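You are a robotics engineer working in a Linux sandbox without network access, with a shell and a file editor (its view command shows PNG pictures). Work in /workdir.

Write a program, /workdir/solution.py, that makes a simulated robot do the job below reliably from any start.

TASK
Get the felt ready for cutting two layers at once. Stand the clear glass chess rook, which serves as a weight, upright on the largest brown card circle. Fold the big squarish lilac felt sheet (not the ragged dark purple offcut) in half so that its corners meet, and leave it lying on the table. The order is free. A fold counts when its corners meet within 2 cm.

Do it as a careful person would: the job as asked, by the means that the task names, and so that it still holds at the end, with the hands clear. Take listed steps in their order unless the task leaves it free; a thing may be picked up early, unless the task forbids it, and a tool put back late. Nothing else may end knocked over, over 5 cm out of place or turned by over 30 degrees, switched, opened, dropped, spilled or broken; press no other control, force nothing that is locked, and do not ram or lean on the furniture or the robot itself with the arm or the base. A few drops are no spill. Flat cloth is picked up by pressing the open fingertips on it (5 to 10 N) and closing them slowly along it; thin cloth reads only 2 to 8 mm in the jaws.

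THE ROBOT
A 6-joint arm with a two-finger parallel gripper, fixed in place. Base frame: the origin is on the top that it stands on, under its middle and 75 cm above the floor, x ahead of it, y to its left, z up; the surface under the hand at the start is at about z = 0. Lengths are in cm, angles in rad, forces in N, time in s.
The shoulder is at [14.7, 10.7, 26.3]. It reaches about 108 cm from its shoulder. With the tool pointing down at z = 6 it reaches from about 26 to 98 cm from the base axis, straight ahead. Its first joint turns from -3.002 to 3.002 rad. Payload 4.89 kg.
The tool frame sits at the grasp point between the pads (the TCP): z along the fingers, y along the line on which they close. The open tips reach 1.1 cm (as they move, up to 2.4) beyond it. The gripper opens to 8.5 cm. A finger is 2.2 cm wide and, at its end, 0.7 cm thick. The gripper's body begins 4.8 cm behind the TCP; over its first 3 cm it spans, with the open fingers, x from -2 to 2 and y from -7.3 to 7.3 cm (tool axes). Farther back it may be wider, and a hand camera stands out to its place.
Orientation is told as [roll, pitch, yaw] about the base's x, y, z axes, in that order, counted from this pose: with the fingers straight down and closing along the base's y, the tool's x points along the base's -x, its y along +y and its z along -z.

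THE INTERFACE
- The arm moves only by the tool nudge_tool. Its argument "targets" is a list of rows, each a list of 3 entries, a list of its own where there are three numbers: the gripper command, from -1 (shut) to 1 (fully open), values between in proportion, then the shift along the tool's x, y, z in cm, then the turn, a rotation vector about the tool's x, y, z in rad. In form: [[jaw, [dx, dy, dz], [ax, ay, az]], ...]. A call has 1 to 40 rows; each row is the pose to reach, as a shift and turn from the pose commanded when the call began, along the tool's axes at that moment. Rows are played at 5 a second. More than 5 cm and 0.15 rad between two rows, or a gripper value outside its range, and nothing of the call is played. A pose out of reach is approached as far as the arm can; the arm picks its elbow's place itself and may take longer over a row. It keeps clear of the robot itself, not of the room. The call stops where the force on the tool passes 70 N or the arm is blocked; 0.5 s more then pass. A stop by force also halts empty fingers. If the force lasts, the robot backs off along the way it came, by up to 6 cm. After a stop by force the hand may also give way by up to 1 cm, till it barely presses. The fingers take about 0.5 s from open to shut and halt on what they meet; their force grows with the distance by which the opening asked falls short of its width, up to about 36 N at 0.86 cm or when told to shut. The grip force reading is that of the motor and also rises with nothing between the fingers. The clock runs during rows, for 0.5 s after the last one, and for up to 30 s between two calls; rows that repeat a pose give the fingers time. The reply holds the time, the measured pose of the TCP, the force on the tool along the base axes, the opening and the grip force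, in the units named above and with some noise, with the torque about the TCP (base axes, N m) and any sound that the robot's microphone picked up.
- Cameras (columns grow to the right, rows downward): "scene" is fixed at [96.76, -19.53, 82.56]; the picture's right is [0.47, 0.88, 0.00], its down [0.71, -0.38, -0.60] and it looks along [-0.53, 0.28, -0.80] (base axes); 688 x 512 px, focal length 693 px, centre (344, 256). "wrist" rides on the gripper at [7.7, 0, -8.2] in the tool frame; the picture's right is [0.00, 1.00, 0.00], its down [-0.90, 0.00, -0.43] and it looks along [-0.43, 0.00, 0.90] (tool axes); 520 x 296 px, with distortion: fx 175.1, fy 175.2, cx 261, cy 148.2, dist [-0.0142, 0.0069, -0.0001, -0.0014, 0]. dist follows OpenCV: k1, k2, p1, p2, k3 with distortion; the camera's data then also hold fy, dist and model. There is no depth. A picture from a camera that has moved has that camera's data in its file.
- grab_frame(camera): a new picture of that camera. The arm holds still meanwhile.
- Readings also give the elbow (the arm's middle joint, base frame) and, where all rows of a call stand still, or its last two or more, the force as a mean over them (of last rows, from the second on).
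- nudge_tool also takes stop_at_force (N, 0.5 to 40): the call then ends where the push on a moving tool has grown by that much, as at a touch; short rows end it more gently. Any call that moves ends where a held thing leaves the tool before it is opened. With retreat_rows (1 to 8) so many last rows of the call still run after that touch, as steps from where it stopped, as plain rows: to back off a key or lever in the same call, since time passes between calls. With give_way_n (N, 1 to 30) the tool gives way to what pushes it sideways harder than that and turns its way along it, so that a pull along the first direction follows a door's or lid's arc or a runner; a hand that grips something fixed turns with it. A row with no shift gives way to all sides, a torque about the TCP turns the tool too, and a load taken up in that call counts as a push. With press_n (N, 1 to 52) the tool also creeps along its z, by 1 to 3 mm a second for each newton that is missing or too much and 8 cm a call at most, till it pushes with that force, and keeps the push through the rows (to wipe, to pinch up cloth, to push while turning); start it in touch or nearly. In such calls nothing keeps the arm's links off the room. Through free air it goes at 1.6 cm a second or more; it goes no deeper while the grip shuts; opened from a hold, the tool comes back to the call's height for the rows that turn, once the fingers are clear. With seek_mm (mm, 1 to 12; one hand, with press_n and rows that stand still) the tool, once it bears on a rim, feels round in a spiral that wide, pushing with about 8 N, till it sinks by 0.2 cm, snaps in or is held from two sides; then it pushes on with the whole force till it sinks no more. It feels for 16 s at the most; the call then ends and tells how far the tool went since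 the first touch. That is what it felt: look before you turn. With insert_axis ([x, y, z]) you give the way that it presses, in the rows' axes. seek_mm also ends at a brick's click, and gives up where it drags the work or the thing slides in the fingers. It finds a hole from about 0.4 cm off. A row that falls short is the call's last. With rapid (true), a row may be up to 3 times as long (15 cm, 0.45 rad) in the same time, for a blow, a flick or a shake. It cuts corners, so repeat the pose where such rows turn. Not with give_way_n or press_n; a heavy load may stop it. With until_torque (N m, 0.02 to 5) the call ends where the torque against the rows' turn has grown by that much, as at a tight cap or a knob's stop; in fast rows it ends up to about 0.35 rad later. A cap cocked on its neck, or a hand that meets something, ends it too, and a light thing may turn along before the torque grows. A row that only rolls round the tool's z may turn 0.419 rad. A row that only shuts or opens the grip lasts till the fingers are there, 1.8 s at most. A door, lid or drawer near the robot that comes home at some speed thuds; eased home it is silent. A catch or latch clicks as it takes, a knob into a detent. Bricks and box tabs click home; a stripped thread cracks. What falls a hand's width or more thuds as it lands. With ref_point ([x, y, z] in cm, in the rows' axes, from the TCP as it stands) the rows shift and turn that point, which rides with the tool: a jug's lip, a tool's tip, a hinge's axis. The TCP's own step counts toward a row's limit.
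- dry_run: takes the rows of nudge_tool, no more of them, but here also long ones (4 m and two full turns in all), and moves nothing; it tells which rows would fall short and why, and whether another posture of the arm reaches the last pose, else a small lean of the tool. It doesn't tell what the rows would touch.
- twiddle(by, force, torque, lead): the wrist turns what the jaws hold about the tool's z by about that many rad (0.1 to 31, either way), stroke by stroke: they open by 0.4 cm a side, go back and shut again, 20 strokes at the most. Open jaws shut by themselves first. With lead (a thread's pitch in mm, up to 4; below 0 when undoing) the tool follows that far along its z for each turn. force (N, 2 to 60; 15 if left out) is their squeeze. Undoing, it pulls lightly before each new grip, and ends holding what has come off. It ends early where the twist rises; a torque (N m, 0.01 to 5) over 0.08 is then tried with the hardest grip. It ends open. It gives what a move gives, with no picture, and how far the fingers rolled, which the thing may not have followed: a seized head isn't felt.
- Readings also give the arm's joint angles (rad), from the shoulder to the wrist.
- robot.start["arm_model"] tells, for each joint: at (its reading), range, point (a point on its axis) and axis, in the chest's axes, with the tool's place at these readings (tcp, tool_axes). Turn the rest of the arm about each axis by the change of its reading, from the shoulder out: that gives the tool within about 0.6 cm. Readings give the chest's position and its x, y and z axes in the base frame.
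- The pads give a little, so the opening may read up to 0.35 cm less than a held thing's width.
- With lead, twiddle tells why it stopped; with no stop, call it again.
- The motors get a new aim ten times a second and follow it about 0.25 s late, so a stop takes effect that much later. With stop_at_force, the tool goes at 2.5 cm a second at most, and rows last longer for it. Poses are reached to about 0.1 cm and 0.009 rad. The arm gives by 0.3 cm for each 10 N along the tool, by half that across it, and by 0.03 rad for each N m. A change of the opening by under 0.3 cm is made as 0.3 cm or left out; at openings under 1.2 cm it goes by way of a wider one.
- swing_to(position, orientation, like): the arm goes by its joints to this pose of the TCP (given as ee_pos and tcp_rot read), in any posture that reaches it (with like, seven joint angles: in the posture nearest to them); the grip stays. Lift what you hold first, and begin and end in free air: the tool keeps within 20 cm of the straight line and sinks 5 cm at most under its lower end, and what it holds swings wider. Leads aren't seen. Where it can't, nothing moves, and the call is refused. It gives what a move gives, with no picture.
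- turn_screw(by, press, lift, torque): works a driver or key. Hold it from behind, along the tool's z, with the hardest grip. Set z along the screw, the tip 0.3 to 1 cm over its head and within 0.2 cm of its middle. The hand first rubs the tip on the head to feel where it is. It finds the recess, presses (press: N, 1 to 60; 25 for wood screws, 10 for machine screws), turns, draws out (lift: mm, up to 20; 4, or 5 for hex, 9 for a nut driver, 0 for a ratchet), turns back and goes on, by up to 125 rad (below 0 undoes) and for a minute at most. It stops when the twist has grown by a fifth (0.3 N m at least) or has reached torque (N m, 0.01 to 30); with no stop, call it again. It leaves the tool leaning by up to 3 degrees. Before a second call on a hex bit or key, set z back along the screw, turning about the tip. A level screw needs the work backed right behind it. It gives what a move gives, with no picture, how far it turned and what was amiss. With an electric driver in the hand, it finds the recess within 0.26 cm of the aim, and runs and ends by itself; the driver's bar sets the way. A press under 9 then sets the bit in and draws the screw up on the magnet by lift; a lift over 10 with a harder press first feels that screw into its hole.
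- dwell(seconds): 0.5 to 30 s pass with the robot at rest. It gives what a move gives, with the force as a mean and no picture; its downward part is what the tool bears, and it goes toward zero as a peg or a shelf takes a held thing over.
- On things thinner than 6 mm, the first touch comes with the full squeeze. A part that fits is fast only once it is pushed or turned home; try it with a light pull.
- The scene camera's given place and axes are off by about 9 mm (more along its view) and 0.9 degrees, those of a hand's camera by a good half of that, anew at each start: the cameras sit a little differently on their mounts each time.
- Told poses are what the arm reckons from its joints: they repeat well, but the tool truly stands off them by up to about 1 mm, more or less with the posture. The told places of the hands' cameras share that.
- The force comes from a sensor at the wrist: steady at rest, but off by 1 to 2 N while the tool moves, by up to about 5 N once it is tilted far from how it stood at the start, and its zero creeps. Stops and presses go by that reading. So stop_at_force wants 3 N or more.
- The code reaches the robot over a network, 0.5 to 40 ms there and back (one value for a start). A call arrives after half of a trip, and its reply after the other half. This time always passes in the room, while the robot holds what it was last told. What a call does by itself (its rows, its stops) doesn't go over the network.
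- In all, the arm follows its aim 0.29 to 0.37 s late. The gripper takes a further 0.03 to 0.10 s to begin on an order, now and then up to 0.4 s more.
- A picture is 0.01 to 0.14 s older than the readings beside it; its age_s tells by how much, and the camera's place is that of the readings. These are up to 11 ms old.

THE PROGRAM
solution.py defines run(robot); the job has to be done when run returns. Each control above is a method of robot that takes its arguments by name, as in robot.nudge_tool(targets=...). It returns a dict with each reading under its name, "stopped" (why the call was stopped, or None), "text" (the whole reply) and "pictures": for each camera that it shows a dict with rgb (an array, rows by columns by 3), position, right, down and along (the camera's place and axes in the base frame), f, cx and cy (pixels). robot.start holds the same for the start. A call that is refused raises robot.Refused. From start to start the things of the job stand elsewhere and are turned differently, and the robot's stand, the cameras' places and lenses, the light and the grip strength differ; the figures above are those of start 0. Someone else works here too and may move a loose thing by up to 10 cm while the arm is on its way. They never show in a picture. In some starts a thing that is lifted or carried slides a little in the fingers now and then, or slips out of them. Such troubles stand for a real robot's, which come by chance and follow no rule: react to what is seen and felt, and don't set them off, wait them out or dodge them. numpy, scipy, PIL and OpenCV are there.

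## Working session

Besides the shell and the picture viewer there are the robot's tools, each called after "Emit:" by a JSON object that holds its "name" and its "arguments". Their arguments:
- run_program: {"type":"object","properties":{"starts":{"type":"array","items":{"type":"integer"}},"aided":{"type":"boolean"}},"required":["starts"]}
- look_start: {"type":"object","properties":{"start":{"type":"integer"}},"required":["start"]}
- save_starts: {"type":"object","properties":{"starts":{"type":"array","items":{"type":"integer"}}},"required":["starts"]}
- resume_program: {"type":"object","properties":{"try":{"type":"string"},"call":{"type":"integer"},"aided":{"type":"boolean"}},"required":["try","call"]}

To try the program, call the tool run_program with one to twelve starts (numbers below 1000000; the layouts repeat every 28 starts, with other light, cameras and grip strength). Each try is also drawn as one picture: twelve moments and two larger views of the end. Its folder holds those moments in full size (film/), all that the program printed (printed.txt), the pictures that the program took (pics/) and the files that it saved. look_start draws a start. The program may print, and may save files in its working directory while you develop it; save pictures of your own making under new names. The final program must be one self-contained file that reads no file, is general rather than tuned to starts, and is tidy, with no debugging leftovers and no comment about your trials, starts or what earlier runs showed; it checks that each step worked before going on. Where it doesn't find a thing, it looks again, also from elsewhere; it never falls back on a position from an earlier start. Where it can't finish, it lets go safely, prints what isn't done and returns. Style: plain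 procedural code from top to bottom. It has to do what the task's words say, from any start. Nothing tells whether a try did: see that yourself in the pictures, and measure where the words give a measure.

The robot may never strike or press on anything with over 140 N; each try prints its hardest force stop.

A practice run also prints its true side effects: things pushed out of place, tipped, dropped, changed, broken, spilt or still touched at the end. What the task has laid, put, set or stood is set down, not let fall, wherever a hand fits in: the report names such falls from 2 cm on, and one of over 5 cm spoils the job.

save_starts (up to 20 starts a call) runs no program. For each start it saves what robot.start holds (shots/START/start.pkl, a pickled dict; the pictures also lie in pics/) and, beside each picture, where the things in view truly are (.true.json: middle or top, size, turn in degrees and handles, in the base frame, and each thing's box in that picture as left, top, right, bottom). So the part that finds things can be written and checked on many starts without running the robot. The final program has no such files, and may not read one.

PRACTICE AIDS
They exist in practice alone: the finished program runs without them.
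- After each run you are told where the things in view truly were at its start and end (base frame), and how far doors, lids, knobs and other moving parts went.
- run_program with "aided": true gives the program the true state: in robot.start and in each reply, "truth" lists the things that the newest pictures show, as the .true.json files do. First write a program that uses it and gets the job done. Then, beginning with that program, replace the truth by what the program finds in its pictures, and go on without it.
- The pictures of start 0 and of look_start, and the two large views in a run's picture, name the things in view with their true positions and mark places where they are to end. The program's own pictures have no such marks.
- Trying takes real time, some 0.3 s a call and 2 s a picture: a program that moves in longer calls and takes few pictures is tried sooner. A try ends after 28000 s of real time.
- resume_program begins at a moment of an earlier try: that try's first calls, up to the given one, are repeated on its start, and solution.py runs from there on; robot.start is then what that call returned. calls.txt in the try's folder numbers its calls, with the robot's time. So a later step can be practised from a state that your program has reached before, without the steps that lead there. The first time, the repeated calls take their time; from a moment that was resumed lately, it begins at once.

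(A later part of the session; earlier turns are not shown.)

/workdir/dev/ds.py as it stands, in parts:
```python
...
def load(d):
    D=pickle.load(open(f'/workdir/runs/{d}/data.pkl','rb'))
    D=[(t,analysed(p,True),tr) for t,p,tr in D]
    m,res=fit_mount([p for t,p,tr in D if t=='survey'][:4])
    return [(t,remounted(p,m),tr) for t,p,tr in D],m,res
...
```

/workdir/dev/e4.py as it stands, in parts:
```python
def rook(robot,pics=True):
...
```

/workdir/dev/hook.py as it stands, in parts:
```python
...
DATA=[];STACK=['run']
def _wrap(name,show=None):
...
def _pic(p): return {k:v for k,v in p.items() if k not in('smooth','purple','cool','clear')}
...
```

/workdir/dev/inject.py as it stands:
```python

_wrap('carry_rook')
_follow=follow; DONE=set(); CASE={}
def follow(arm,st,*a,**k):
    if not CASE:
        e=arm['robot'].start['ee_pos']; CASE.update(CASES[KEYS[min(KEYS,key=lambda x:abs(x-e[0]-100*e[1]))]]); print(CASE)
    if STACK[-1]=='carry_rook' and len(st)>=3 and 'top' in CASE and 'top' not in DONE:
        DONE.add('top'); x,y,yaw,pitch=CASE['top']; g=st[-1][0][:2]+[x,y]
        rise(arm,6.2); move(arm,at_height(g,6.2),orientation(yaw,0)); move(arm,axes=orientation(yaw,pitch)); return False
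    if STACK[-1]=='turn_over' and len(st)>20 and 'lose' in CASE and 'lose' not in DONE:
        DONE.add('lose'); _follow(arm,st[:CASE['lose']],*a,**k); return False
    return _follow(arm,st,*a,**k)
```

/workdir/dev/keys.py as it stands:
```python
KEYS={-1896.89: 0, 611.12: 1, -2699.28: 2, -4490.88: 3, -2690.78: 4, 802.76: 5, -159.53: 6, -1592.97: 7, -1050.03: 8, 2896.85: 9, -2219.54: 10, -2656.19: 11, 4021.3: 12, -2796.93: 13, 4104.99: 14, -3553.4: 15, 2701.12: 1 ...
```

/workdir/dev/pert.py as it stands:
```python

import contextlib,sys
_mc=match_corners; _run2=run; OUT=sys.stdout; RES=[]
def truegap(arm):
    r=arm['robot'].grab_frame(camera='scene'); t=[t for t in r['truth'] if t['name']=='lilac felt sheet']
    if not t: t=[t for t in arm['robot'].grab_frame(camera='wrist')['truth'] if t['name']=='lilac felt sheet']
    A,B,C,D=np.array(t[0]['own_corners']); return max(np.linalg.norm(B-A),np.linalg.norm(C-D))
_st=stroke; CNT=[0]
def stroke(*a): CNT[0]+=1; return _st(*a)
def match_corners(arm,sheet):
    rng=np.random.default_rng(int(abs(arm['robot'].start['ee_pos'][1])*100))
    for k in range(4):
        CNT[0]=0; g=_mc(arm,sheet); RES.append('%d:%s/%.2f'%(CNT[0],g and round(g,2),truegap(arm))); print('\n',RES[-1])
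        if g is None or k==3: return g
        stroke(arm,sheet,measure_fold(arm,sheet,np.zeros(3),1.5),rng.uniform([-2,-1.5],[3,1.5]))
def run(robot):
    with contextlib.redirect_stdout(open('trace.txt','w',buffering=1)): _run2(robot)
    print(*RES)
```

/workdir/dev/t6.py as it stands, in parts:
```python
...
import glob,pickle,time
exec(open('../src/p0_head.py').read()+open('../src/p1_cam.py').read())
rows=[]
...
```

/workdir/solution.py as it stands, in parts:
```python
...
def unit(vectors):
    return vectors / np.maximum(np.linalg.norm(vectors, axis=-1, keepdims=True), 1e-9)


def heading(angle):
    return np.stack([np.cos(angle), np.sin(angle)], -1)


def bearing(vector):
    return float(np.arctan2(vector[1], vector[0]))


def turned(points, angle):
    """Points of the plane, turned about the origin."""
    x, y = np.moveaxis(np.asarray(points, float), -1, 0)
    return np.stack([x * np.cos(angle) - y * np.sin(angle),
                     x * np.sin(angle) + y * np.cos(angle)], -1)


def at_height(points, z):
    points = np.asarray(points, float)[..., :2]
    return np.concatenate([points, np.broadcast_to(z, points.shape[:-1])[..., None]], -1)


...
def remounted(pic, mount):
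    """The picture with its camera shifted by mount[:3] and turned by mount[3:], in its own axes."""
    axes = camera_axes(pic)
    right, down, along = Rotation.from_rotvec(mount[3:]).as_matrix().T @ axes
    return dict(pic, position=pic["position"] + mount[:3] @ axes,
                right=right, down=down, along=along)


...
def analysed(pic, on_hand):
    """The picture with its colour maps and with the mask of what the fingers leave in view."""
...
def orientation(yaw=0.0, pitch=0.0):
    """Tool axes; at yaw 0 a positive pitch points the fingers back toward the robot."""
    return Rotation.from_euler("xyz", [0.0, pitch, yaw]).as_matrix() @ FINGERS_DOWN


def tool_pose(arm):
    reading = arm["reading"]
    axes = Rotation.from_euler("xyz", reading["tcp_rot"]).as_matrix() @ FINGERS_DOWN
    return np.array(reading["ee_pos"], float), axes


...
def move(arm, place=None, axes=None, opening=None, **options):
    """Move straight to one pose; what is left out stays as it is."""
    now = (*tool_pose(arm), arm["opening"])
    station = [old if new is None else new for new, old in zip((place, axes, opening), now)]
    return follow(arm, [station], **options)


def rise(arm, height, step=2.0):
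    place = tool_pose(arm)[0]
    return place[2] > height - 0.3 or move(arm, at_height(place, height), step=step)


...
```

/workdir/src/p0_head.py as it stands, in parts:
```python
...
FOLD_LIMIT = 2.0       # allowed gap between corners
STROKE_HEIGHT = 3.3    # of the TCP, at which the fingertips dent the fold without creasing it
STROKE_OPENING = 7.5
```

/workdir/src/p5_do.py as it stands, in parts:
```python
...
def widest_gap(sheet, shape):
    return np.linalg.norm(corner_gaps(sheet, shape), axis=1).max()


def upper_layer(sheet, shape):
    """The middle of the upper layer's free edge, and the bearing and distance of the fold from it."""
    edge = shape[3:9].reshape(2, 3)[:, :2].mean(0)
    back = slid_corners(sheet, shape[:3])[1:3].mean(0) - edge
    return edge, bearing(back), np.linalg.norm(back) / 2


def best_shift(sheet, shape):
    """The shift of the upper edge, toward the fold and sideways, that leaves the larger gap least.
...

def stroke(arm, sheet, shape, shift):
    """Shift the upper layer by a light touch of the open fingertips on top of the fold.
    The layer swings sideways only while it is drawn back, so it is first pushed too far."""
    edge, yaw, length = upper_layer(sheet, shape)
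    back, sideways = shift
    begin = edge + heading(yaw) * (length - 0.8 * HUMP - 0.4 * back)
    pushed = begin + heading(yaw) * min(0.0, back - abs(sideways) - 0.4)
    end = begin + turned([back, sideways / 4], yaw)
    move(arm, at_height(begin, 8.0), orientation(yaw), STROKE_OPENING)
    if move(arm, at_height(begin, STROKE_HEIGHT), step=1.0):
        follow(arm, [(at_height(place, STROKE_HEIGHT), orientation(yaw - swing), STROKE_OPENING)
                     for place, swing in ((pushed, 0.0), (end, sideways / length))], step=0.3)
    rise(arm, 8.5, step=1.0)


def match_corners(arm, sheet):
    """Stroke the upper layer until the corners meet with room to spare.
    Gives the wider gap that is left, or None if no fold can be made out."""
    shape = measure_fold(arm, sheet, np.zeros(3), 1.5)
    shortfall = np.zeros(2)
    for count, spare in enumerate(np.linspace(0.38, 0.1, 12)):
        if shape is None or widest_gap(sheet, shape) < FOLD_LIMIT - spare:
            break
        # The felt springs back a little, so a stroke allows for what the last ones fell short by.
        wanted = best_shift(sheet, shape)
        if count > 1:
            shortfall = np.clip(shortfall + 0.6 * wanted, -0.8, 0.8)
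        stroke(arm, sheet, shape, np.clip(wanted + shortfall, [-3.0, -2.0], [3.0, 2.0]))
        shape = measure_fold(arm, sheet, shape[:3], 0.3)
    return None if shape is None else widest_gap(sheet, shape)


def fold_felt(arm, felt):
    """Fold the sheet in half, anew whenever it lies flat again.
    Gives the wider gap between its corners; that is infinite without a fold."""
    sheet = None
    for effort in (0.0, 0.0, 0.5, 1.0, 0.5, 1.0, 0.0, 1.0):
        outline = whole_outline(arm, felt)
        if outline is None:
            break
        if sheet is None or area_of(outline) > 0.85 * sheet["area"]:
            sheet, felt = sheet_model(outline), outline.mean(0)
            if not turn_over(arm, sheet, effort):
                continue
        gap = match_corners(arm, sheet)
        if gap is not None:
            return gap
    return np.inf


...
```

View /workdir/dev/a.png

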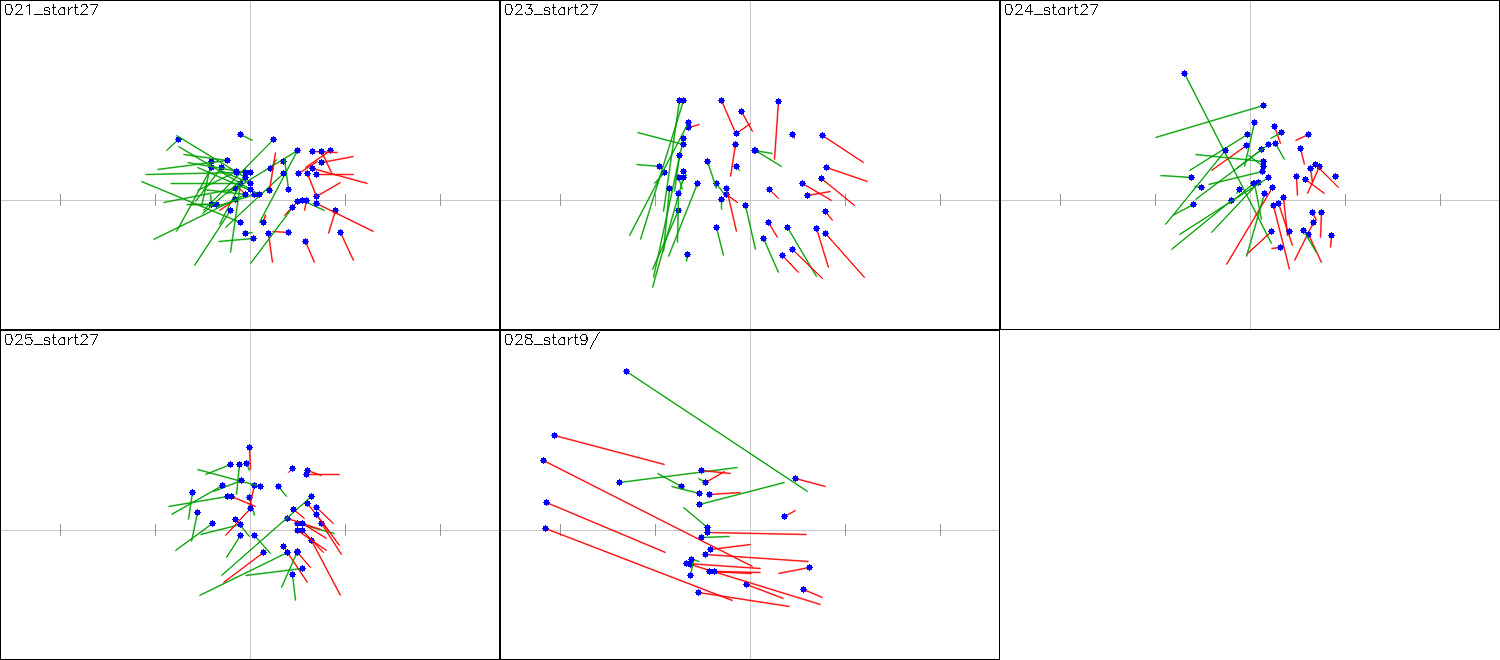

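```bash
cd /workdir && cp src/p5_do.py dev/p5_crest.py && python - <<'E'
s=open('src/p5_do.py').read()
a=s.index('def stroke('); b=s.index('def fold_felt')
s=s[:a]+'''def stroke(arm, sheet, shape, shift):
    """Shift the upper layer with the open fingertips, which dent it but stay off the lower one.

    A light touch on top of the fold rolls the layer forward. Sideways it follows only while it
    is drawn back, by a deeper touch in its middle."""
    edge, yaw, length = upper_layer(sheet, shape)
    back, sideways = shift
    if -back > abs(sideways):
        share, height = 0.75, np.clip(shape[9:11].mean(), 3.3, 4.4)
    else:
        share, height, back = 0.48, 2.5, max(back, 0.6 * abs(sideways))
    begin = edge + heading(yaw) * share * length
    end = begin + turned([back, (1 - share) * sideways], yaw)
    move(arm, at_height(begin, 8.0), orientation(yaw), 7.5)
    if move(arm, at_height(begin, height), step=1.0):
        move(arm, at_height(end, height), orientation(yaw - sideways / length), step=0.3)
    rise(arm, 8.5, step=1.0)


def match_corners(arm, sheet):
    """Stroke the upper layer until the corners meet with room to spare.
    Gives the wider gap that is left, or None if no fold can be made out."""
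    shape = measure_fold(arm, sheet, np.zeros(3), 1.5)
    wanted, extra = np.zeros(2), np.zeros(2)
    for spare in np.linspace(0.34, 0.1, 14):
        if shape is None or widest_gap(sheet, shape) < FOLD_LIMIT - spare:
            break
        # Felt clings to felt and springs back, so a stroke goes farther if the last one fell short.
        before, wanted = wanted, best_shift(sheet, shape)
        extra = np.where(wanted * before > 0, np.clip(extra + 0.5 * wanted, -1.5, 1.5), 0.0)
        stroke(arm, sheet, shape, np.clip(wanted + extra, [-3.0, -2.0], [3.0, 2.0]))
        shape = measure_fold(arm, sheet, shape[:3], 0.3)
    return None if shape is None else widest_gap(sheet, shape)


'''+s[b:]
open('src/p5_do.py','w').write(s)
h=open('src/p0_head.py').read()
h=h[:h.index('STROKE_HEIGHT')]
open('src/p0_head.py','w').write(h)
E
cat > dev/tr.py <<'E'

_mf=measure_fold
def measure_fold(arm,sheet,*a):
    sh=_mf(arm,sheet,*a)
    t=[t for t in LAST[0]['truth'] if t['name']=='lilac felt sheet']
    if t and sh is not None:
        t=t[0]; A,B,C,D=np.array(t['own_corners']); e=unit((D-A)*[1,1,0]); yaw=bearing([e[1],-e[0]])-0.14
        print('T',turned(((B+C-A-D)/2)[:2],-yaw),'%.2f top %.1f h%s'%(max(np.linalg.norm(B-A),np.linalg.norm(C-D)),t['top_z'],sh[9:11].round(1)),end=' | ')
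    return sh
LAST=[None]
def look(arm):
    LAST[0]=arm['robot'].grab_frame(camera='wrist'); p=remounted(analysed(LAST[0]['pictures']['wrist'],True),arm['mount']); DATA.append(('/'.join(STACK),_pic(p))); return p
E
(cat src/p*.py dev/hook.py dev/keys.py; echo "CASES={27:dict(lose=28),8:dict(a=1),9:dict(a=1),26:dict(lose=26),4:dict(lose=26),22:dict(a=1)}"; cat dev/inject.py dev/tr.py dev/pert.py) > solution.py
```

```text
(no output)
```

Emit:
{"name": "run_program", "arguments": {"starts": [27,8,9,26,4,22], "aided": true}}

```text
start 27: the program ran to its end; ended at 237 s after 165 calls; force stops 0; side effects: none; picture: runs/029_start27/film.png
truly, at the start (base frame, cm): glass chess rook middle [72.2, 3.7, 2.6], turned -15.0 degrees; large card circle middle [40.0, 0.0, 0.0], its own corners [[34.3, -5.7, 0.0], [45.7, -5.7, 0.0], [45.7, 5.7, 0.0], [34.3, 5.7, 0.0]], 100% lying open; lilac felt sheet middle [67.1, 1.0, 0.1], its own corners [[56.0, -8.5, 0.1], [77.6, -10.7, 0.2], [80.3, 10.1, 0.1], [53.8, 9.5, 0.1]], 100% lying open; craft table top [41.0, -30.8, 0.0], turned 0.0 degrees
truly, at the end (base frame, cm): glass chess rook middle [40.2, 0.0, 2.5], turned -23.0 degrees; large card circle middle [40.0, 0.0, 0.0], its own corners [[34.3, -5.7, 0.0], [45.7, -5.7, 0.0], [45.7, 5.7, 0.0], [34.3, 5.7, 0.0]], 100% lying open; lilac felt sheet middle [61.6, 1.2, 0.9], its own corners [[57.3, -8.7, 0.1], [56.7, -10.1, 0.5], [54.7, 10.5, 0.3], [54.3, 9.2, 0.1]], 51% lying open; craft table top [41.0, -30.8, 0.0], turned 0.0 degrees; pencil pot middle [46.5, -16.0, 4.5], turned 0.0 degrees; framed magnet board middle [32.0, -24.5, 6.4], turned 0.0 degrees; thread spool middle [57.7, -16.3, 2.4], turned 0.0 degrees; thread spool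 middle [55.5, -20.7, 2.4], turned 0.0 degrees; thread spool middle [62.7, -16.3, 2.4], turned 0.0 degrees; brass pattern weight middle [38.1, -29.0, 0.5], turned 14.0 degrees; thread spool middle [60.5, -20.7, 2.4], turned 0.0 degrees; wooden spool tray middle [61.0, -18.5, 1.1], turned 2.0 degrees; thread spool middle [65.5, -20.7, 2.4], turned 0.0 degrees; pincushion middle [21.6, -31.1, 1.7], turned 0.0 degrees
2:1.42/1.41 1:1.53/1.49 1:1.64/1.70 1:1.64/1.57

start 8: the program ran to its end; ended at 258 s after 182 calls; force stops 0; side effects: none; picture: runs/029_start8/film.png
truly, at the start (base frame, cm): glass chess rook middle [59.9, 0.1, 2.6], turned -17.0 degrees; large card circle middle [40.0, 0.0, 0.0], its own corners [[34.3, -5.7, 0.0], [45.7, -5.7, 0.0], [45.7, 5.7, 0.0], [34.3, 5.7, 0.0]], 100% lying open; lilac felt sheet middle [67.0, 1.0, 0.1], its own corners [[56.0, -8.5, 0.1], [77.6, -10.7, 0.2], [80.2, 10.2, 0.1], [53.7, 9.4, 0.1]], 100% lying open; thread spool middle [57.7, -16.3, 2.4], turned 0.0 degrees; thread spool middle [62.7, -16.3, 2.4], turned 0.0 degrees; thread spool middle [60.5, -20.7, 2.4], turned 0.0 degrees; thread spool middle [55.5, -20.7, 2.4], turned 0.0 degrees; pencil pot middle [46.5, -16.0, 4.5], turned 0.0 degrees; thread spool middle [65.5, -20.7, 2.4], turned 0.0 degrees; wooden spool tray middle [61.0, -18.5, 1.1], turned 2.0 degrees; button tin lid middle [78.5, -18.0, 3.6], turned 0.0 degrees; button tin middle [78.5, -18.0, 1.9], turned 0.0 degrees; button middle [71.3, -28.3, 0.9], turned 30.0 degrees; button dish middle [72.0, -29.5, 1.2], turned 0.0 degrees; button middle [71.3, -30.7, 0.9], turned 60.0 degrees; button middle [73.4, -29.5, 0.9], turned 0.0 degrees
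truly, at the end (base frame, cm): glass chess rook middle [39.8, 0.0, 2.5], turned -18.0 degrees; large card circle middle [40.0, 0.2, 0.0], its own corners [[34.1, -5.4, 0.0], [45.6, -5.6, 0.0], [45.8, 5.8, 0.0], [34.4, 6.1, 0.0]], 100% lying open; lilac felt sheet middle [63.0, 1.1, 0.9], its own corners [[58.6, -8.8, 0.1], [58.3, -10.2, 0.6], [56.1, 10.2, 0.3], [55.6, 9.1, 0.1]], 51% lying open; pencil pot middle [46.5, -16.0, 4.5], turned 0.0 degrees; framed magnet board middle [32.0, -24.5, 6.4], turned 0.0 degrees; thread spool middle [57.7, -16.3, 2.4], turned 0.0 degrees; thread spool middle [55.5, -20.7, 2.4], turned 0.0 degrees; thread spool middle [62.7, -16.3, 2.4], turned 0.0 degrees; wooden spool tray middle [61.0, -18.5, 1.1], turned 2.0 degrees; thread spool middle [60.5, -20.7, 2.4], turned 0.0 degrees; bead-head pin middle [19.9, -31.2, 5.3], turned 0.0 degrees; thread spool middle [65.5, -20.7, 2.4], turned 0.0 degrees; pincushion middle [21.6, -31.1, 1.7], turned 0.0 degrees
truly, parts that move: presser foot lever turns from 0 (shut) to 60 (open) degrees: 0 at the start, 0 to 0 on the way, 0 at the end
2:1.64/1.56 1:1.59/1.55 3:1.56/1.45 1:1.64/1.52

start 9: the program ran to its end; ended at 247 s after 182 calls; force stops 0; side effects: none; picture: runs/029_start9/film.png
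truly, at the start (base frame, cm): glass chess rook middle [56.0, 4.7, 2.6], turned -135.0 degrees; large card circle middle [40.0, 0.0, 0.0], its own corners [[34.3, -5.7, 0.0], [45.7, -5.7, 0.0], [45.7, 5.7, 0.0], [34.3, 5.7, 0.0]], 100% lying open; lilac felt sheet middle [67.0, 1.0, 0.1], its own corners [[55.9, -8.5, 0.1], [77.5, -10.9, 0.2], [80.2, 10.0, 0.1], [53.7, 9.5, 0.1]], 100% lying open; craft table top [41.0, -30.8, 0.0], turned 0.0 degrees
truly, at the end (base frame, cm): glass chess rook middle [39.9, 0.1, 2.5], turned -134.0 degrees; large card circle middle [40.0, 0.0, 0.0], its own corners [[34.3, -5.7, 0.0], [45.7, -5.7, 0.0], [45.7, 5.7, 0.0], [34.3, 5.7, 0.0]], 100% lying open; lilac felt sheet middle [62.2, 1.1, 1.0], its own corners [[57.8, -8.7, 0.1], [57.1, -10.1, 0.6], [55.5, 10.5, 0.3], [55.1, 9.2, 0.1]], 51% lying open; craft table top [41.0, -30.8, 0.0], turned 0.0 degrees; pencil pot middle [46.5, -16.0, 4.5], turned 0.0 degrees; framed magnet board middle [32.0, -24.5, 6.4], turned 0.0 degrees; thread spool middle [57.7, -16.3, 2.4], turned 0.0 degrees; thread spool middle [55.5, -20.7, 2.4], turned 0.0 degrees; thread spool middle [62.7, -16.3, 2.4], turned 0.0 degrees; brass pattern weight middle [38.1, -29.0, 0.5], turned 14.0 degrees; thread spool middle [60.5, -20.7, 2.4], turned 0.0 degrees; wooden spool tray middle [61.0, -18.5, 1.1], turned 2.0 degrees; thread spool middle [65.5, -20.7, 2.4], turned 0.0 degrees
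3:1.52/1.62 1:1.5/1.54 1:1.55/1.54 2:1.66/1.64

start 26: the program ran to its end; ended at 339 s after 234 calls; force stops 0; side effects: none; picture: runs/029_start26/film.png
truly, at the start (base frame, cm): glass chess rook middle [57.0, 8.0, 2.6], turned -20.0 degrees; large card circle middle [40.0, 0.0, 0.0], its own corners [[34.3, -5.7, 0.0], [45.7, -5.7, 0.0], [45.7, 5.7, 0.0], [34.3, 5.7, 0.0]], 100% lying open; lilac felt sheet middle [66.9, 1.0, 0.1], its own corners [[55.9, -8.6, 0.1], [77.5, -10.7, 0.2], [80.1, 10.2, 0.1], [53.6, 9.4, 0.1]], 100% lying open; craft table top [41.0, -30.8, 0.0], turned 0.0 degrees; pencil pot middle [46.5, -16.0, 4.5], turned 0.0 degrees; thread spool middle [55.5, -20.7, 2.4], turned 0.0 degrees; framed magnet board middle [32.0, -24.5, 6.4], turned 0.0 degrees; thread spool middle [60.5, -20.7, 2.4], turned 0.0 degrees; brass pattern weight middle [38.1, -29.0, 0.5], turned 14.0 degrees; wooden stuffing stick middle [54.7, -41.5, 0.9], turned -18.0 degrees; thread spool middle [57.7, -16.3, 2.4], turned 0.0 degrees; dome magnet middle [28.8, -26.1, 4.1], turned 0.0 degrees; thread spool middle [65.5, -20.7, 2.4], turned 0.0 degrees; small card circle middle [51.1, -45.4, 0.3], its own corners [[49.7, -46.8, 0.3], [52.5, -46.8, 0.3], [52.5, -44.1, 0.3], [49.7, -44.1, 0.3]], 100% lying open; bead-head pin middle [23.2, -30.1, 5.8], turned 0.0 degrees; thread spool middle [62.7, -16.3, 2.4], turned 0.0 degrees
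truly, at the end (base frame, cm): glass chess rook middle [40.2, -0.2, 2.5], turned -20.0 degrees; large card circle middle [40.0, 0.1, 0.0], its own corners [[34.2, -5.6, 0.0], [45.6, -5.8, 0.0], [45.8, 5.7, 0.0], [34.3, 5.9, 0.0]], 100% lying open; lilac felt sheet middle [63.6, 1.1, 0.9], its own corners [[58.8, -8.7, 0.1], [58.7, -10.0, 0.7], [57.2, 10.4, 0.4], [56.3, 9.3, 0.1]], 52% lying open; craft table top [41.0, -30.8, 0.0], turned 0.0 degrees; pencil pot middle [46.5, -16.0, 4.5], turned 0.0 degrees; framed magnet board middle [32.0, -24.5, 6.4], turned 0.0 degrees; thread spool middle [57.7, -16.3, 2.4], turned 0.0 degrees; dome magnet middle [28.8, -26.1, 4.1], turned 0.0 degrees; thread spool middle [55.5, -20.7, 2.4], turned 0.0 degrees; crystal magnet middle [26.1, -26.2, 2.8], turned 0.0 degrees; bead-head pin middle [23.5, -28.3, 4.8], turned 0.0 degrees; bead-head pin middle [23.4, -29.3, 5.4], turned 0.0 degrees; thread spool middle [62.7, -16.3, 2.4], turned 0.0 degrees; bead-head pin middle [23.2, -30.1, 5.8], turned 0.0 degrees; brass pattern weight middle [38.1, -29.0, 0.5], turned 14.0 degrees; wooden spool tray middle [61.0, -18.5, 1.1], turned 2.0 degrees
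1:1.62/1.42 6:1.65/1.52 3:1.55/1.42 1:1.56/1.45

start 4: the program ran to its end; ended at 302 s after 205 calls; force stops 0; side effects: none; picture: runs/029_start4/film.png
truly, at the start (base frame, cm): glass chess rook middle [79.2, 6.7, 2.6], turned 165.0 degrees; large card circle middle [40.0, 0.0, 0.0], its own corners [[34.3, -5.7, 0.0], [45.7, -5.7, 0.0], [45.7, 5.7, 0.0], [34.3, 5.7, 0.0]], 100% lying open; lilac felt sheet middle [67.0, 1.0, 0.1], its own corners [[56.0, -8.6, 0.1], [77.6, -10.7, 0.2], [80.2, 10.2, 0.1], [53.7, 9.4, 0.1]], 100% lying open; craft table top [41.0, -30.8, 0.0], turned 0.0 degrees; framed magnet board middle [32.0, -24.5, 6.4], turned 0.0 degrees; bead-head pin middle [22.0, -31.3, 5.9], turned 0.0 degrees; bead-head pin middle [23.5, -28.3, 4.8], turned 0.0 degrees; bead-head pin middle [21.9, -30.0, 5.4], turned 0.0 degrees; dome magnet middle [28.8, -26.1, 4.1], turned 0.0 degrees; bead-head pin middle [21.7, -32.7, 5.2], turned 0.0 degrees; bead-head pin middle [20.6, -29.9, 5.0], turned 0.0 degrees; bead-head pin middle [20.8, -31.4, 5.0], turned 0.0 degrees; bead-head pin middle [19.9, -31.2, 5.3], turned 0.0 degrees; bead-head pin middle [21.5, -27.4, 3.9], turned 0.0 degrees; bead-head pin middle [20.4, -30.5, 4.6], turned 0.0 degrees; crystal magnet middle [26.1, -26.2, 2.8], turned 0.0 degrees
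truly, at the end (base frame, cm): glass chess rook middle [39.1, 0.2, 2.5], turned 157.0 degrees; large card circle middle [40.0, 0.0, 0.0], its own corners [[34.3, -5.7, 0.0], [45.7, -5.7, 0.0], [45.7, 5.7, 0.0], [34.3, 5.7, 0.0]], 100% lying open; lilac felt sheet middle [66.7, 0.8, 0.9], its own corners [[63.3, -9.4, 0.1], [62.6, -10.7, 0.7], [59.2, 9.5, 0.3], [58.9, 8.2, 0.1]], 52% lying open; pencil pot middle [46.5, -16.0, 4.5], turned 0.0 degrees; framed magnet board middle [32.0, -24.5, 6.4], turned 0.0 degrees; thread spool middle [57.7, -16.3, 2.4], turned 0.0 degrees; thread spool middle [55.5, -20.7, 2.4], turned 0.0 degrees; thread spool middle [62.7, -16.3, 2.4], turned 0.0 degrees; wooden spool tray middle [61.0, -18.5, 1.1], turned 2.0 degrees; thread spool middle [60.5, -20.7, 2.4], turned 0.0 degrees; bead-head pin middle [21.9, -30.0, 5.4], turned 0.0 degrees; bead-head pin middle [20.6, -29.9, 5.0], turned 0.0 degrees; bead-head pin middle [20.8, -31.4, 5.0], turned 0.0 degrees; bead-head pin middle [19.9, -31.2, 5.3], turned 0.0 degrees; thread spool middle [65.5, -20.7, 2.4], turned 0.0 degrees; pincushion middle [21.6, -31.1, 1.7], turned 0.0 degrees
truly, parts that move: presser foot lever turns from 0 (shut) to 60 (open) degrees: 0 at the start, 0 to 0 on the way, 0 at the end; presser foot slides from 0 (shut) to 9 (open) mm: 0 at the start, 0 to 0 on the way, 0 at the end
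1:1.56/1.43 5:1.75/1.61 2:1.68/1.52 0:1.62/1.59

start 22: the program ran to its end; ended at 266 s after 190 calls; force stops 0; side effects: none; picture: runs/029_start22/film.png
truly, at the start (base frame, cm): glass chess rook middle [57.9, 5.4, 2.6], turned -123.0 degrees; large card circle middle [35.0, 0.0, 0.0], its own corners [[29.3, -5.7, 0.0], [40.7, -5.7, 0.0], [40.7, 5.7, 0.0], [29.3, 5.7, 0.0]], 100% lying open; lilac felt sheet middle [62.2, 1.1, 0.1], its own corners [[51.1, -8.3, 0.1], [72.6, -10.8, 0.2], [75.5, 10.1, 0.1], [49.0, 9.6, 0.1]], 100% lying open
truly, at the end (base frame, cm): glass chess rook middle [34.7, -0.2, 2.5], turned -123.0 degrees; large card circle middle [35.0, 0.0, 0.0], its own corners [[29.3, -5.7, 0.0], [40.7, -5.8, 0.0], [40.7, 5.7, 0.0], [29.3, 5.7, 0.0]], 100% lying open; lilac felt sheet middle [57.9, 0.8, 0.9], its own corners [[53.4, -9.0, 0.1], [53.2, -10.5, 0.5], [51.1, 9.9, 0.3], [50.7, 8.9, 0.1]], 52% lying open; pencil pot middle [41.5, -16.0, 4.5], turned 0.0 degrees; framed magnet board middle [27.0, -24.5, 6.4], turned 0.0 degrees; thread spool middle [52.7, -16.3, 2.4], turned 0.0 degrees; thread spool middle [50.5, -20.7, 2.4], turned 0.0 degrees; thread spool middle [57.7, -16.3, 2.4], turned 0.0 degrees; thread spool middle [55.5, -20.7, 2.4], turned 0.0 degrees; wooden spool tray middle [56.0, -18.5, 1.1], turned 2.0 degrees; thread spool middle [60.5, -20.7, 2.4], turned 0.0 degrees
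truly, parts that move: presser foot slides from 0 (shut) to 9 (open) mm: 0 at the start, 0 to 0 on the way, 0 at the end
4:1.71/1.66 2:1.63/1.52 1:1.6/1.60 1:1.67/1.57
```

```bash
cd /workdir; cat > dev/show.sh <<'E'
for d in runs/$1_*; do echo "== $d"; sed -E 's/.*(pinch [0-9.]+)/\1/; s/q[01]\.[0-9]+ \[[^]]*\] \| //g; s/ +/ /g; s/ ?\| ?/ /g; s/\[ /[/g; s/ \]/]/g' $d/trace.txt | grep "T" | sed -E "$2" | cut -c1-600 | head -${3:-4}; done
E
bash dev/show.sh 029 "" 1;  bash dev/show.sh 029 's/ top [^]]*\]//g; 1d' 4
```

```text
== runs/029_start22
pinch 0.27 turn True T [1.15 -0.12] 1.86 top 4.3 h[3.9 3.7] st [-1.15 0.05] T [-0.6 -0.06] 1.79 top 3.5 h[3.1 3.1] st [0.6 -0.05] T [-0.55 -0.11] 1.82 top 3.4 h[3. 3.1] st [0.97 -0.08] T [-0.55 -0.02] 1.68 top 3.4 h[2.9 3.] st [1.22 -0.18] T [-0.35 -0.11] 1.66 top 3.4 h[2.8 3.] 
== runs/029_start26
pinch 0.23 turn True T [0.94 0.57] 2.62 top 4.2 h[4.1 3.5] st [-0.9 -0.65] T [-0.4 0.09] 1.42 top 3.7 h[3.5 2.8] 
== runs/029_start27
pinch 0.37 turn False T [2.81 0.69] 4.47 top 4.2 h[3.9 3.6] st [-2.95 -1.] T [-0.6 0.06] 1.63 top 3.6 h[3.3 2.8] st [0.7 -0.3] T [0.2 -0.15] 1.41 top 3.5 h[3.3 3.] 
== runs/029_start4
pinch 0.24 turn True T [1.45 0.79] 3.44 top 4.3 h[3.8 3.8] st [-1.3 -1.] T [-0.25 -0.15] 1.43 top 3.7 h[3.1 2.8] 
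== runs/029_start8
pinch 0.35 turn True T [1.7 0.03] 2.51 top 4.3 h[3.9 3.7] st [-1.75 -0.25] T [-0.5 -0.21] 1.70 top 3.6 h[3.2 2.8] st [0.65 0.05] T [-0.15 -0.05] 1.56 top 3.4 h[2.9 3.] 
== runs/029_start9
pinch 0.32 turn True T [1.55 1.34] 4.20 top 4.3 h[4.5 3.4] st [-1.4 -1.5] T [1.55 0.] 2.39 top 3.6 h[3.2 3.] st [-3. -0.9] T [-0.9 -0.2] 2.07 top 3.6 h[2.9 2.8] st [1.1 0.05] T [0.3 -0.2] 1.62 top 3.3 h[5.4 2.9] 
== runs/029_start22
T [-0.35 -0.11] 1.66 st [1.28 -1.41] T [-0.13 -1.15] 2.34 st [0.25 1.] T [-0.09 -0.35] 1.68 st [0.22 0.3] T [-0.05 -0.15] 1.52 
T [-0.05 -0.15] 1.52 st [-0.98 -0.01] T [-1.19 -0.23] 2.23 st [2.3 0.05] T [0. -0.15] 1.60 
T [0. -0.15] 1.60 st [1.11 -1.33] T [0.09 -0.85] 2.18 st [-0. 0.75] T [0.1 -0.25] 1.57 
R0.47@34.7,-0.3 oncard True The rook stands on the large card circle.
== runs/029_start26
T [-0.4 0.09] 1.42 st [0.23 1.35] T [-0.93 1.38] 2.65 st [1.15 -1.5] T [-0.5 -0.01] 1.71 st [1.12 -0.15] T [-0.6 -0.11] 1.81 st [1.57 -0.13] T [-0.45 -0.21] 1.81 st [1.67 0.05] T [1.05 -0.09] 1.78 st [-1.1 -0.05] T [-0.3 -0.2] 1.64 st [0.4 0.1] T [0. -0.15] 1.52 
T [0. -0.15] 1.52 st [2.64 0.47] T [1.15 0.11] 2.14 st [-1.15 -0.2] T [-0.2 -0.1] 1.52 st [0.4 0.05] T [0.2 -0.2] 1.54 st [-0. 0.22] T [0.3 -0.1] 1.42 
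T [0.3 -0.1] 1.42 st [-0.14 0.64] T [0.45 0.4] 2.10 st [-0.35 -0.45] T [0.4 -0.1] 1.45 
R0.40@40.1,-0.1 oncard True The rook stands on the large card circle.
== runs/029_start27
T [0.2 -0.15] 1.41 st [-1.69 -0.87] T [-0.75 -0.14] 1.78 st [1.3 -0.15] T [0.7 -0.16] 1.49 
T [0.7 -0.16] 1.49 st [-1.6 0.15] T [-0.7 -0.14] 1.72 st [1.35 -0.15] T [0.85 -0.12] 1.70 
T [0.85 -0.12] 1.70 st [1.1 1.3] T [1.58 1.01] 3.84 st [-1.45 -1.2] T [-0.1 -0.05] 1.57 
R0.54@40.0,-0.1 oncard True The rook stands on the large card circle.
== runs/029_start4
T [-0.25 -0.15] 1.43 st [-1.96 1.33] T [-1.85 0.41] 2.84 st [3. -0.55] T [-0.35 0.06] 1.64 st [0.82 -0.38] T [-0.36 -0.19] 1.76 st [1.17 -0.13] T [-0.35 0.01] 1.58 st [1.32 -0.35] T [-0.5 -0.08] 1.86 st [1.72 -0.28] T [-0.35 -0.08] 1.61 
T [-0.35 -0.08] 1.61 st [2.11 -0.12] T [-0.29 0.12] 1.58 st [0.5 -0.3] T [-0.11 -0.14] 1.60 st [0.45 -0.] T [-0.16 -0.09] 1.52 
T [-0.16 -0.09] 1.52 st [2.94 -0.34] T [-0.2 0.02] 1.59 
R0.55@39.0,0.3 oncard True The rook stands on the large card circle.
== runs/029_start8
T [-0.15 -0.05] 1.56 st [0.19 -0.84] T [0.06 -0.8] 2.09 st [0.1 0.7] T [0. -0.05] 1.55 
T [0. -0.05] 1.55 st [-1.85 0.76] T [-1.75 0.5] 2.83 st [3. -0.65] T [0.9 -0.11] 1.85 st [-0.8 -0.] T [-0.3 -0.25] 1.69 st [0.35 0.15] T [-0.05 -0.05] 1.45 
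T [-0.05 -0.05] 1.45 st [-1.59 0.05] T [-1.2 0.07] 2.20 st [2.7 -0.3] T [0.1 -0.15] 1.52 
R0.56@39.7,0.2 oncard True The rook stands on the large card circle.
== runs/029_start9
T [0.3 -0.2] 1.62 st [-1.66 -0.39] T [-0.9 -0.3] 2.09 st [0.85 0.3] T [-0. -0.1] 1.54 
T [-0. -0.1] 1.54 st [2.83 1.02] T [1.3 0.44] 2.84 st [-1.2 -0.6] T [0. 0.05] 1.54 
T [0. 0.05] 1.54 st [-0.23 1.5] T [0.81 1.34] 3.70 st [-0.65 -1.45] T [0.9 0.14] 2.20 st [-1.13 -0.45] T [-0.15 -0.05] 1.64 
R0.33@39.6,-0.0 L0.21@40.7,-0.6 oncard True The rook stands on the large card circle.
```

```bash
cd /workdir && sed -i 's/np.linspace(0.34, 0.1, 14)/np.linspace(0.32, 0.1, 14)/' src/p5_do.py && cat > dev/inject2.py <<'E'

_to=turn_over; _cr=carry_rook
def turn_over(arm,sheet,effort):
    if 'drag' in CASE and 'drag' not in DONE:
        DONE.add('drag'); x,y,a=CASE['drag']; m=sheet['corners'].mean(0)+unit(np.array([x,y]))*4
        move(arm,at_height(m,6),orientation(),8.5); move(arm,at_height(m,0),step=0.3,stop_at_force=3)
        z=tool_pose(arm)[0][2]; move(arm,at_height(m+[x,y],z),orientation(a),step=0.6,press_n=4); rise(arm,15)
    return _to(arm,sheet,effort)
def carry_rook(arm,rook,goal,felt):
    if 'card' in CASE and 'card' not in DONE:
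        DONE.add('card'); goal=goal+CASE['card']
    if 'rook' in CASE and 'rook' not in DONE:
        DONE.add('rook'); rook=(rook[0]+CASE['rook'],rook[1])
    return _cr(arm,rook,goal,felt)
_wrap('sheet_model',lambda r,o:'sheet %s'%r['corners'].round(0).tolist())
E
(cat src/p*.py dev/hook.py dev/keys.py; echo "CASES={27:dict(drag=(9,0,0),card=(-7,4)),9:dict(drag=(6,1,0.5),rook=(2,-2,0)),22:dict(drag=(-4,2,-0.45),rook=(-4,5,0)),21:dict(drag=(2,-4,0.1),card=(3,-5))}"; cat dev/inject.py dev/inject2.py) > solution.py
```

```text
(no output)
```

Emit:
{"name": "run_program", "arguments": {"starts": [27,9,22,21], "aided": true}}

```text
start 27: the program ran to its end; ended at 438 s after 265 calls; force stops 0; side effects: none; picture: runs/030_start27/film.png
truly, at the start (base frame, cm): glass chess rook middle [72.2, 3.7, 2.6], turned -15.0 degrees; large card circle middle [40.0, 0.0, 0.0], its own corners [[34.3, -5.7, 0.0], [45.7, -5.7, 0.0], [45.7, 5.7, 0.0], [34.3, 5.7, 0.0]], 100% lying open; lilac felt sheet middle [67.1, 1.0, 0.1], its own corners [[56.0, -8.5, 0.1], [77.6, -10.7, 0.2], [80.3, 10.1, 0.1], [53.8, 9.5, 0.1]], 100% lying open; craft table top [41.0, -30.8, 0.0], turned 0.0 degrees
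truly, at the end (base frame, cm): glass chess rook middle [40.0, 0.0, 2.5], turned -25.0 degrees; large card circle middle [40.0, 0.0, 0.0], its own corners [[34.3, -5.7, 0.0], [45.7, -5.7, 0.0], [45.7, 5.7, 0.0], [34.3, 5.7, 0.0]], 100% lying open; lilac felt sheet middle [71.8, 0.6, 0.2], its own corners [[59.5, -7.2, 0.1], [80.6, -12.4, 0.2], [86.2, 7.6, 0.1], [59.9, 11.0, 0.1]], 100% lying open; craft table top [41.0, -30.8, 0.0], turned 0.0 degrees; pencil pot middle [46.5, -16.0, 4.5], turned 0.0 degrees; framed magnet board middle [32.0, -24.5, 6.4], turned 0.0 degrees; thread spool middle [57.7, -16.3, 2.4], turned 0.0 degrees; thread spool middle [55.5, -20.7, 2.4], turned 0.0 degrees; thread spool middle [62.7, -16.3, 2.4], turned 0.0 degrees; brass pattern weight middle [38.1, -29.0, 0.5], turned 14.0 degrees; thread spool middle [60.5, -20.7, 2.4], turned 0.0 degrees; wooden spool tray middle [61.0, -18.5, 1.1], turned 2.0 degrees; thread spool middle [65.5, -20.7, 2.4], turned 0.0 degrees; pincushion middle [21.6, -31.1, 1.7], turned 0.0 degrees
{'drag': (9, 0, 0), 'card': (-7, 4)}
cal 0.04 | R0.43/0.02@72.0,3.7 | R0.44@72.1,3.7 | R0.54 | R0.58 | grip True 2.04 | R0.12@38.1,4.5 | L0.25@36.7,0.9 | oncard False | R0.45/0.01@33.5,3.5 | R0.55@33.6,3.5 | R0.56 | R0.56 | grip False 0.00 | R0.48/0.05@33.4,3.5 | R0.54@33.6,3.5 | R0.61 | R0.63 | grip True 2.04 | R0.53@39.7,-0.0 | oncard True | sheet [[56.0, -9.0], [78.0, -11.0], [80.0, 10.0], [54.0, 9.0]] | SHEET MOVED | turn False | sheet [[65.0, -9.0], [86.0, -11.0], [89.0, 10.0], [62.0, 10.0]] | UNREACHED | UNREACHED | pinch 0.27 | turn True | q0.99 [21.83 23.29] | st [-3.   -0.05] | q1.00 [21.29 18.69] | st [-3.   0.3] | q1.00 [21.01 18.2 ] | st [-3.    0.52] | q1.00 [21.61 18.85] | st [-3.    0.62] | q1.00 [21.13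 18.16] | st [-3.    0.85] | q1.00 [21.13 18.25] | st [-3.    1.02] | q1.00 [21.4  18.45] | st [-3.   1.2] | q1.00 [21.29 18.99] | st [-3.    1.22] | q1.00 [21.28 18.5 ] | st [-3.    1.42] | q1.00 [21.01 18.39] | st [-3.    1.57] | q1.00 [21.24 18.37] | st [-3.   1.8] | q1.00 [20.66 18.64] | st [-3.    1.75] | q1.00 [21.6  19.18] | st [-3.    1.75] | q1.00 [21.21 18.06] | st [-3.   1.9] | q1.00 [21.45 18.36] | R0.52@39.8,-0.0 | oncard True | The rook stands on the large card circle.
Not done: the felt is not folded with its corners meeting.

start 9: the program ran to its end; ended at 295 s after 214 calls; force stops 0; side effects: none; picture: runs/030_start9/film.png
truly, at the start (base frame, cm): glass chess rook middle [56.0, 4.7, 2.6], turned -135.0 degrees; large card circle middle [40.0, 0.0, 0.0], its own corners [[34.3, -5.7, 0.0], [45.7, -5.7, 0.0], [45.7, 5.7, 0.0], [34.3, 5.7, 0.0]], 100% lying open; lilac felt sheet middle [67.0, 1.0, 0.1], its own corners [[55.9, -8.5, 0.1], [77.5, -10.9, 0.2], [80.2, 10.0, 0.1], [53.7, 9.5, 0.1]], 100% lying open; craft table top [41.0, -30.8, 0.0], turned 0.0 degrees
truly, at the end (base frame, cm): glass chess rook middle [40.0, -0.1, 2.5], turned -130.0 degrees; large card circle middle [40.0, 0.0, 0.0], its own corners [[34.2, -5.7, 0.0], [45.7, -5.8, 0.0], [45.8, 5.7, 0.0], [34.3, 5.8, 0.0]], 100% lying open; lilac felt sheet middle [68.3, -1.8, 1.0], its own corners [[68.7, -12.7, 0.1], [68.2, -13.8, 2.5], [58.3, 4.0, 0.3], [58.2, 2.2, 0.1]], 53% lying open; craft table top [41.0, -30.8, 0.0], turned 0.0 degrees; pencil pot middle [46.5, -16.0, 4.5], turned 0.0 degrees; framed magnet board middle [32.0, -24.5, 6.4], turned 0.0 degrees; thread spool middle [57.7, -16.3, 2.4], turned 0.0 degrees; thread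 spool middle [55.5, -20.7, 2.4], turned 0.0 degrees; thread spool middle [62.7, -16.3, 2.4], turned 0.0 degrees; brass pattern weight middle [38.1, -29.0, 0.5], turned 14.0 degrees; thread spool middle [60.5, -20.7, 2.4], turned 0.0 degrees; wooden spool tray middle [61.0, -18.5, 1.1], turned 2.0 degrees; thread spool middle [65.5, -20.7, 2.4], turned 0.0 degrees
{'drag': (6, 1, 0.5), 'rook': (2, -2, 0)}
cal 0.05 | R0.33/0.02@55.9,4.7 | R0.39@55.8,4.5 | R0.33 | R0.53 | grip True 2.04 | R0.34@39.7,-0.3 | oncard True | sheet [[56.0, -9.0], [77.0, -11.0], [80.0, 10.0], [53.0, 9.0]] | SHEET MOVED | turn False | sheet [[67.0, -13.0], [88.0, -5.0], [80.0, 14.0], [57.0, 1.0]] | UNREACHED | pinch 0.28 | turn True | q0.98 [2.18 3.24] | st [ 0.15 -1.05] | q0.98 [2.47 2.24] | st [ 0.75 -0.53] | q0.99 [2.49 1.94] | st [ 0.92 -0.33] | q0.98 [2.49 1.92] | st [ 0.77 -0.23] | q0.97 [2.5 1.9] | st [0.72 0.05] | q0.99 [2.4  2.12] | st [-0.1  -0.05] | q0.98 [2.47 1.88] | st [ 0.25 -0.  ] | q0.98 [2.34 1.95] | st [ 0.15 -0.08] | q0.99 [2.46 1.9 ] | st [0.2  0.05] | q0.98 [2.49 1.78] | st [0.25 0.15] | q0.99 [2.35 2.09] | st [-0.05 -0.05] | q0.99 [2.4  2.01] | st [ 0.1  -0.08] | q0.99 [2.42 1.99] | st [ 0.22 -0.1 ] | q0.98 [2.43 1.93] | st [ 0.3  -0.05] | q0.98 [2.32 2.06] | R0.34@39.8,-0.3 | oncard True | The rook stands on the large card circle.
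Not done: the felt is not folded with its corners meeting.

start 22: the program ran to its end; ended at 161 s after 108 calls; force stops 0; side effects: none; picture: runs/030_start22/film.png
truly, at the start (base frame, cm): glass chess rook middle [57.9, 5.4, 2.6], turned -123.0 degrees; large card circle middle [35.0, 0.0, 0.0], its own corners [[29.3, -5.7, 0.0], [40.7, -5.7, 0.0], [40.7, 5.7, 0.0], [29.3, 5.7, 0.0]], 100% lying open; lilac felt sheet middle [62.2, 1.1, 0.1], its own corners [[51.1, -8.3, 0.1], [72.6, -10.8, 0.2], [75.5, 10.1, 0.1], [49.0, 9.6, 0.1]], 100% lying open
truly, at the end (base frame, cm): glass chess rook middle [34.8, -0.2, 2.5], turned -127.0 degrees; large card circle middle [35.0, 0.0, 0.0], its own corners [[29.3, -5.7, 0.0], [40.7, -5.7, 0.0], [40.7, 5.7, 0.0], [29.3, 5.7, 0.0]], 100% lying open; lilac felt sheet middle [52.7, 4.0, 1.1], its own corners [[44.5, -2.6, 0.1], [43.1, -3.6, 1.2], [50.4, 15.3, 1.1], [50.4, 14.5, 0.1]], 51% lying open; pencil pot middle [41.5, -16.0, 4.5], turned 0.0 degrees; thread spool middle [52.7, -16.3, 2.4], turned 0.0 degrees; framed magnet board middle [27.0, -24.5, 6.4], turned 0.0 degrees; thread spool middle [50.5, -20.7, 2.4], turned 0.0 degrees; thread spool middle [57.7, -16.3, 2.4], turned 0.0 degrees; thread spool middle [55.5, -20.7, 2.4], turned 0.0 degrees; wooden spool tray middle [56.0, -18.5, 1.1], turned 2.0 degrees; thread spool middle [60.5, -20.7, 2.4], turned 0.0 degrees
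truly, parts that move: presser foot slides from 0 (shut) to 9 (open) mm: 0 at the start, 0 to 0 on the way, 0 at the end
{'drag': (-4, 2, -0.45), 'rook': (-4, 5, 0)}
cal 0.04 | R0.54/0.02@58.0,5.2 | R0.62@58.1,5.3 | R0.05 | grip False 5.51 | R0.54/0.02@58.0,5.2 | R0.65@58.1,5.3 | R0.53 | R0.67 | grip True 2.04 | R0.49@34.8,-0.2 | oncard True | sheet [[51.0, -8.0], [73.0, -11.0], [76.0, 10.0], [49.0, 10.0]] | SHEET MOVED | turn False | sheet [[44.0, -2.0], [63.0, -13.0], [74.0, 4.0], [49.0, 15.0]] | pinch 0.24 | turn True | q0.97 [3.34 2.55] | st [2.9 0.2] | q0.97 [2.04 1.38] | st [2.1  0.15] | q0.97 [1.33 1.05] | R0.48@34.8,-0.2 | oncard True | The rook stands on the large card circle.
The felt is folded; its corners meet within 1.3 cm.

start 21: the program ran to its end; ended at 347 s after 236 calls; force stops 0; side effects: none; picture: runs/030_start21/film.png
truly, at the start (base frame, cm): glass chess rook middle [70.8, 0.0, 2.6], turned 141.0 degrees; large card circle middle [35.0, 5.0, 0.0], its own corners [[29.3, -0.7, 0.0], [40.7, -0.7, 0.0], [40.7, 10.7, 0.0], [29.3, 10.7, 0.0]], 100% lying open; lilac felt sheet middle [61.9, 5.9, 0.1], its own corners [[50.9, -3.5, 0.1], [72.5, -5.9, 0.2], [75.2, 15.0, 0.1], [48.7, 14.5, 0.1]], 100% lying open
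truly, at the end (base frame, cm): glass chess rook middle [35.1, 4.8, 2.5], turned 141.0 degrees; large card circle middle [35.1, 5.0, 0.0], its own corners [[29.3, -0.6, 0.0], [40.7, -0.8, 0.0], [41.0, 10.6, 0.0], [29.5, 10.8, 0.0]], 100% lying open; lilac felt sheet middle [59.0, 2.4, 0.8], its own corners [[54.4, -8.0, 0.1], [54.2, -8.2, 0.8], [53.3, 12.3, 0.4], [50.7, 9.7, 0.1]], 55% lying open; pencil pot middle [41.5, -11.0, 4.5], turned 0.0 degrees; framed magnet board middle [27.0, -19.5, 6.4], turned 0.0 degrees; thread spool middle [52.8, -11.5, 2.4], turned -2.0 degrees; thread spool middle [50.5, -15.9, 2.4], turned -2.0 degrees; thread spool middle [57.8, -11.7, 2.4], turned -2.0 degrees; thread spool middle [55.5, -16.0, 2.4], turned -2.0 degrees; wooden spool tray middle [56.1, -13.9, 1.1], turned 0.0 degrees; thread spool middle [60.5, -16.2, 2.4], turned -2.0 degrees; pincushion middle [16.6, -26.1, 1.7], turned 0.0 degrees
{'drag': (2, -4, 0.1), 'card': (3, -5)}
cal 0.05 | R0.18/0.02@70.8,-0.2 | R0.33@71.1,-0.2 | L0.04@68.5,0.3 | R0.55 | R0.53 | grip True 2.03 | R0.16@33.7,8.6 | L0.14@35.8,7.4 | oncard False | R0.33/0.02@37.7,-0.1 | R0.38@38.0,-0.2 | R0.44 | R0.59 | grip True 2.03 | R0.42@35.1,4.7 | oncard True | sheet [[51.0, -4.0], [72.0, -6.0], [75.0, 15.0], [49.0, 14.0]] | SHEET MOVED | turn False | sheet [[53.0, -8.0], [75.0, -9.0], [76.0, 12.0], [49.0, 10.0]] | pinch 0.23 | turn True | q0.98 [2.49 2.56] | st [ 0.85 -1.05] | q1.00 [1.38 2.88] | st [-0.  -1.8] | q1.00 [0.78 3.69] | st [-1.5 -2. ] | q1.00 [0.72 4.42] | st [-3. -2.] | q1.00 [1.12 3.22] | st [-1.85 -2.  ] | q1.00 [0.63 3.94] | st [-2.85 -2.  ] | q0.98 [1.45 3.07] | st [-1.55 -2.  ] | q0.98 [0.86 3.63] | st [-2.5 -2. ] | q0.97 [1.07 3.35] | st [-2. -2.] | q1.00 [1.5  3.07] | st [-1.5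 -2. ] | q1.00 [0.72 3.7 ] | st [-2.55 -2.  ] | q1.00 [1.32 3.16] | st [-1.65 -2.  ] | q1.00 [0.67 3.83] | st [-2.7 -2. ] | q0.98 [1.32 3.18] | st [-1.75 -2.  ] | q1.00 [0.88 3.77] | R0.46@35.1,4.6 | oncard True | The rook stands on the large card circle.
Not done: the felt is not folded with its corners meeting.
```

```bash
cd /workdir && cat > dev/lk.py <<'E'
import sys,pickle,cv2,numpy as np
rows=[]
for spec in sys.argv[1:]:
    d,tag,idx=spec.split(':'); D=[p for t,p in pickle.load(open(f'runs/{d}/looks.pkl','rb')) if tag in t]
    r=np.hstack([cv2.resize(np.asarray(D[i]['rgb'])[...,::-1],(416,237),interpolation=cv2.INTER_AREA) for i in eval(idx)]); cv2.putText(r,d,(3,14),0,.5,(0,255,255)); rows.append(r)
cv2.imwrite('dev/a.png',np.vstack(rows))
E
python dev/lk.py 030_start27:measure:0,1,2,-1 030_start22:measure:0,-3,-2,-1 030_start9:measure:0,-3,-2,-1 030_start21:measure:0,-3,-2,-1
```

```text
(no output)
```

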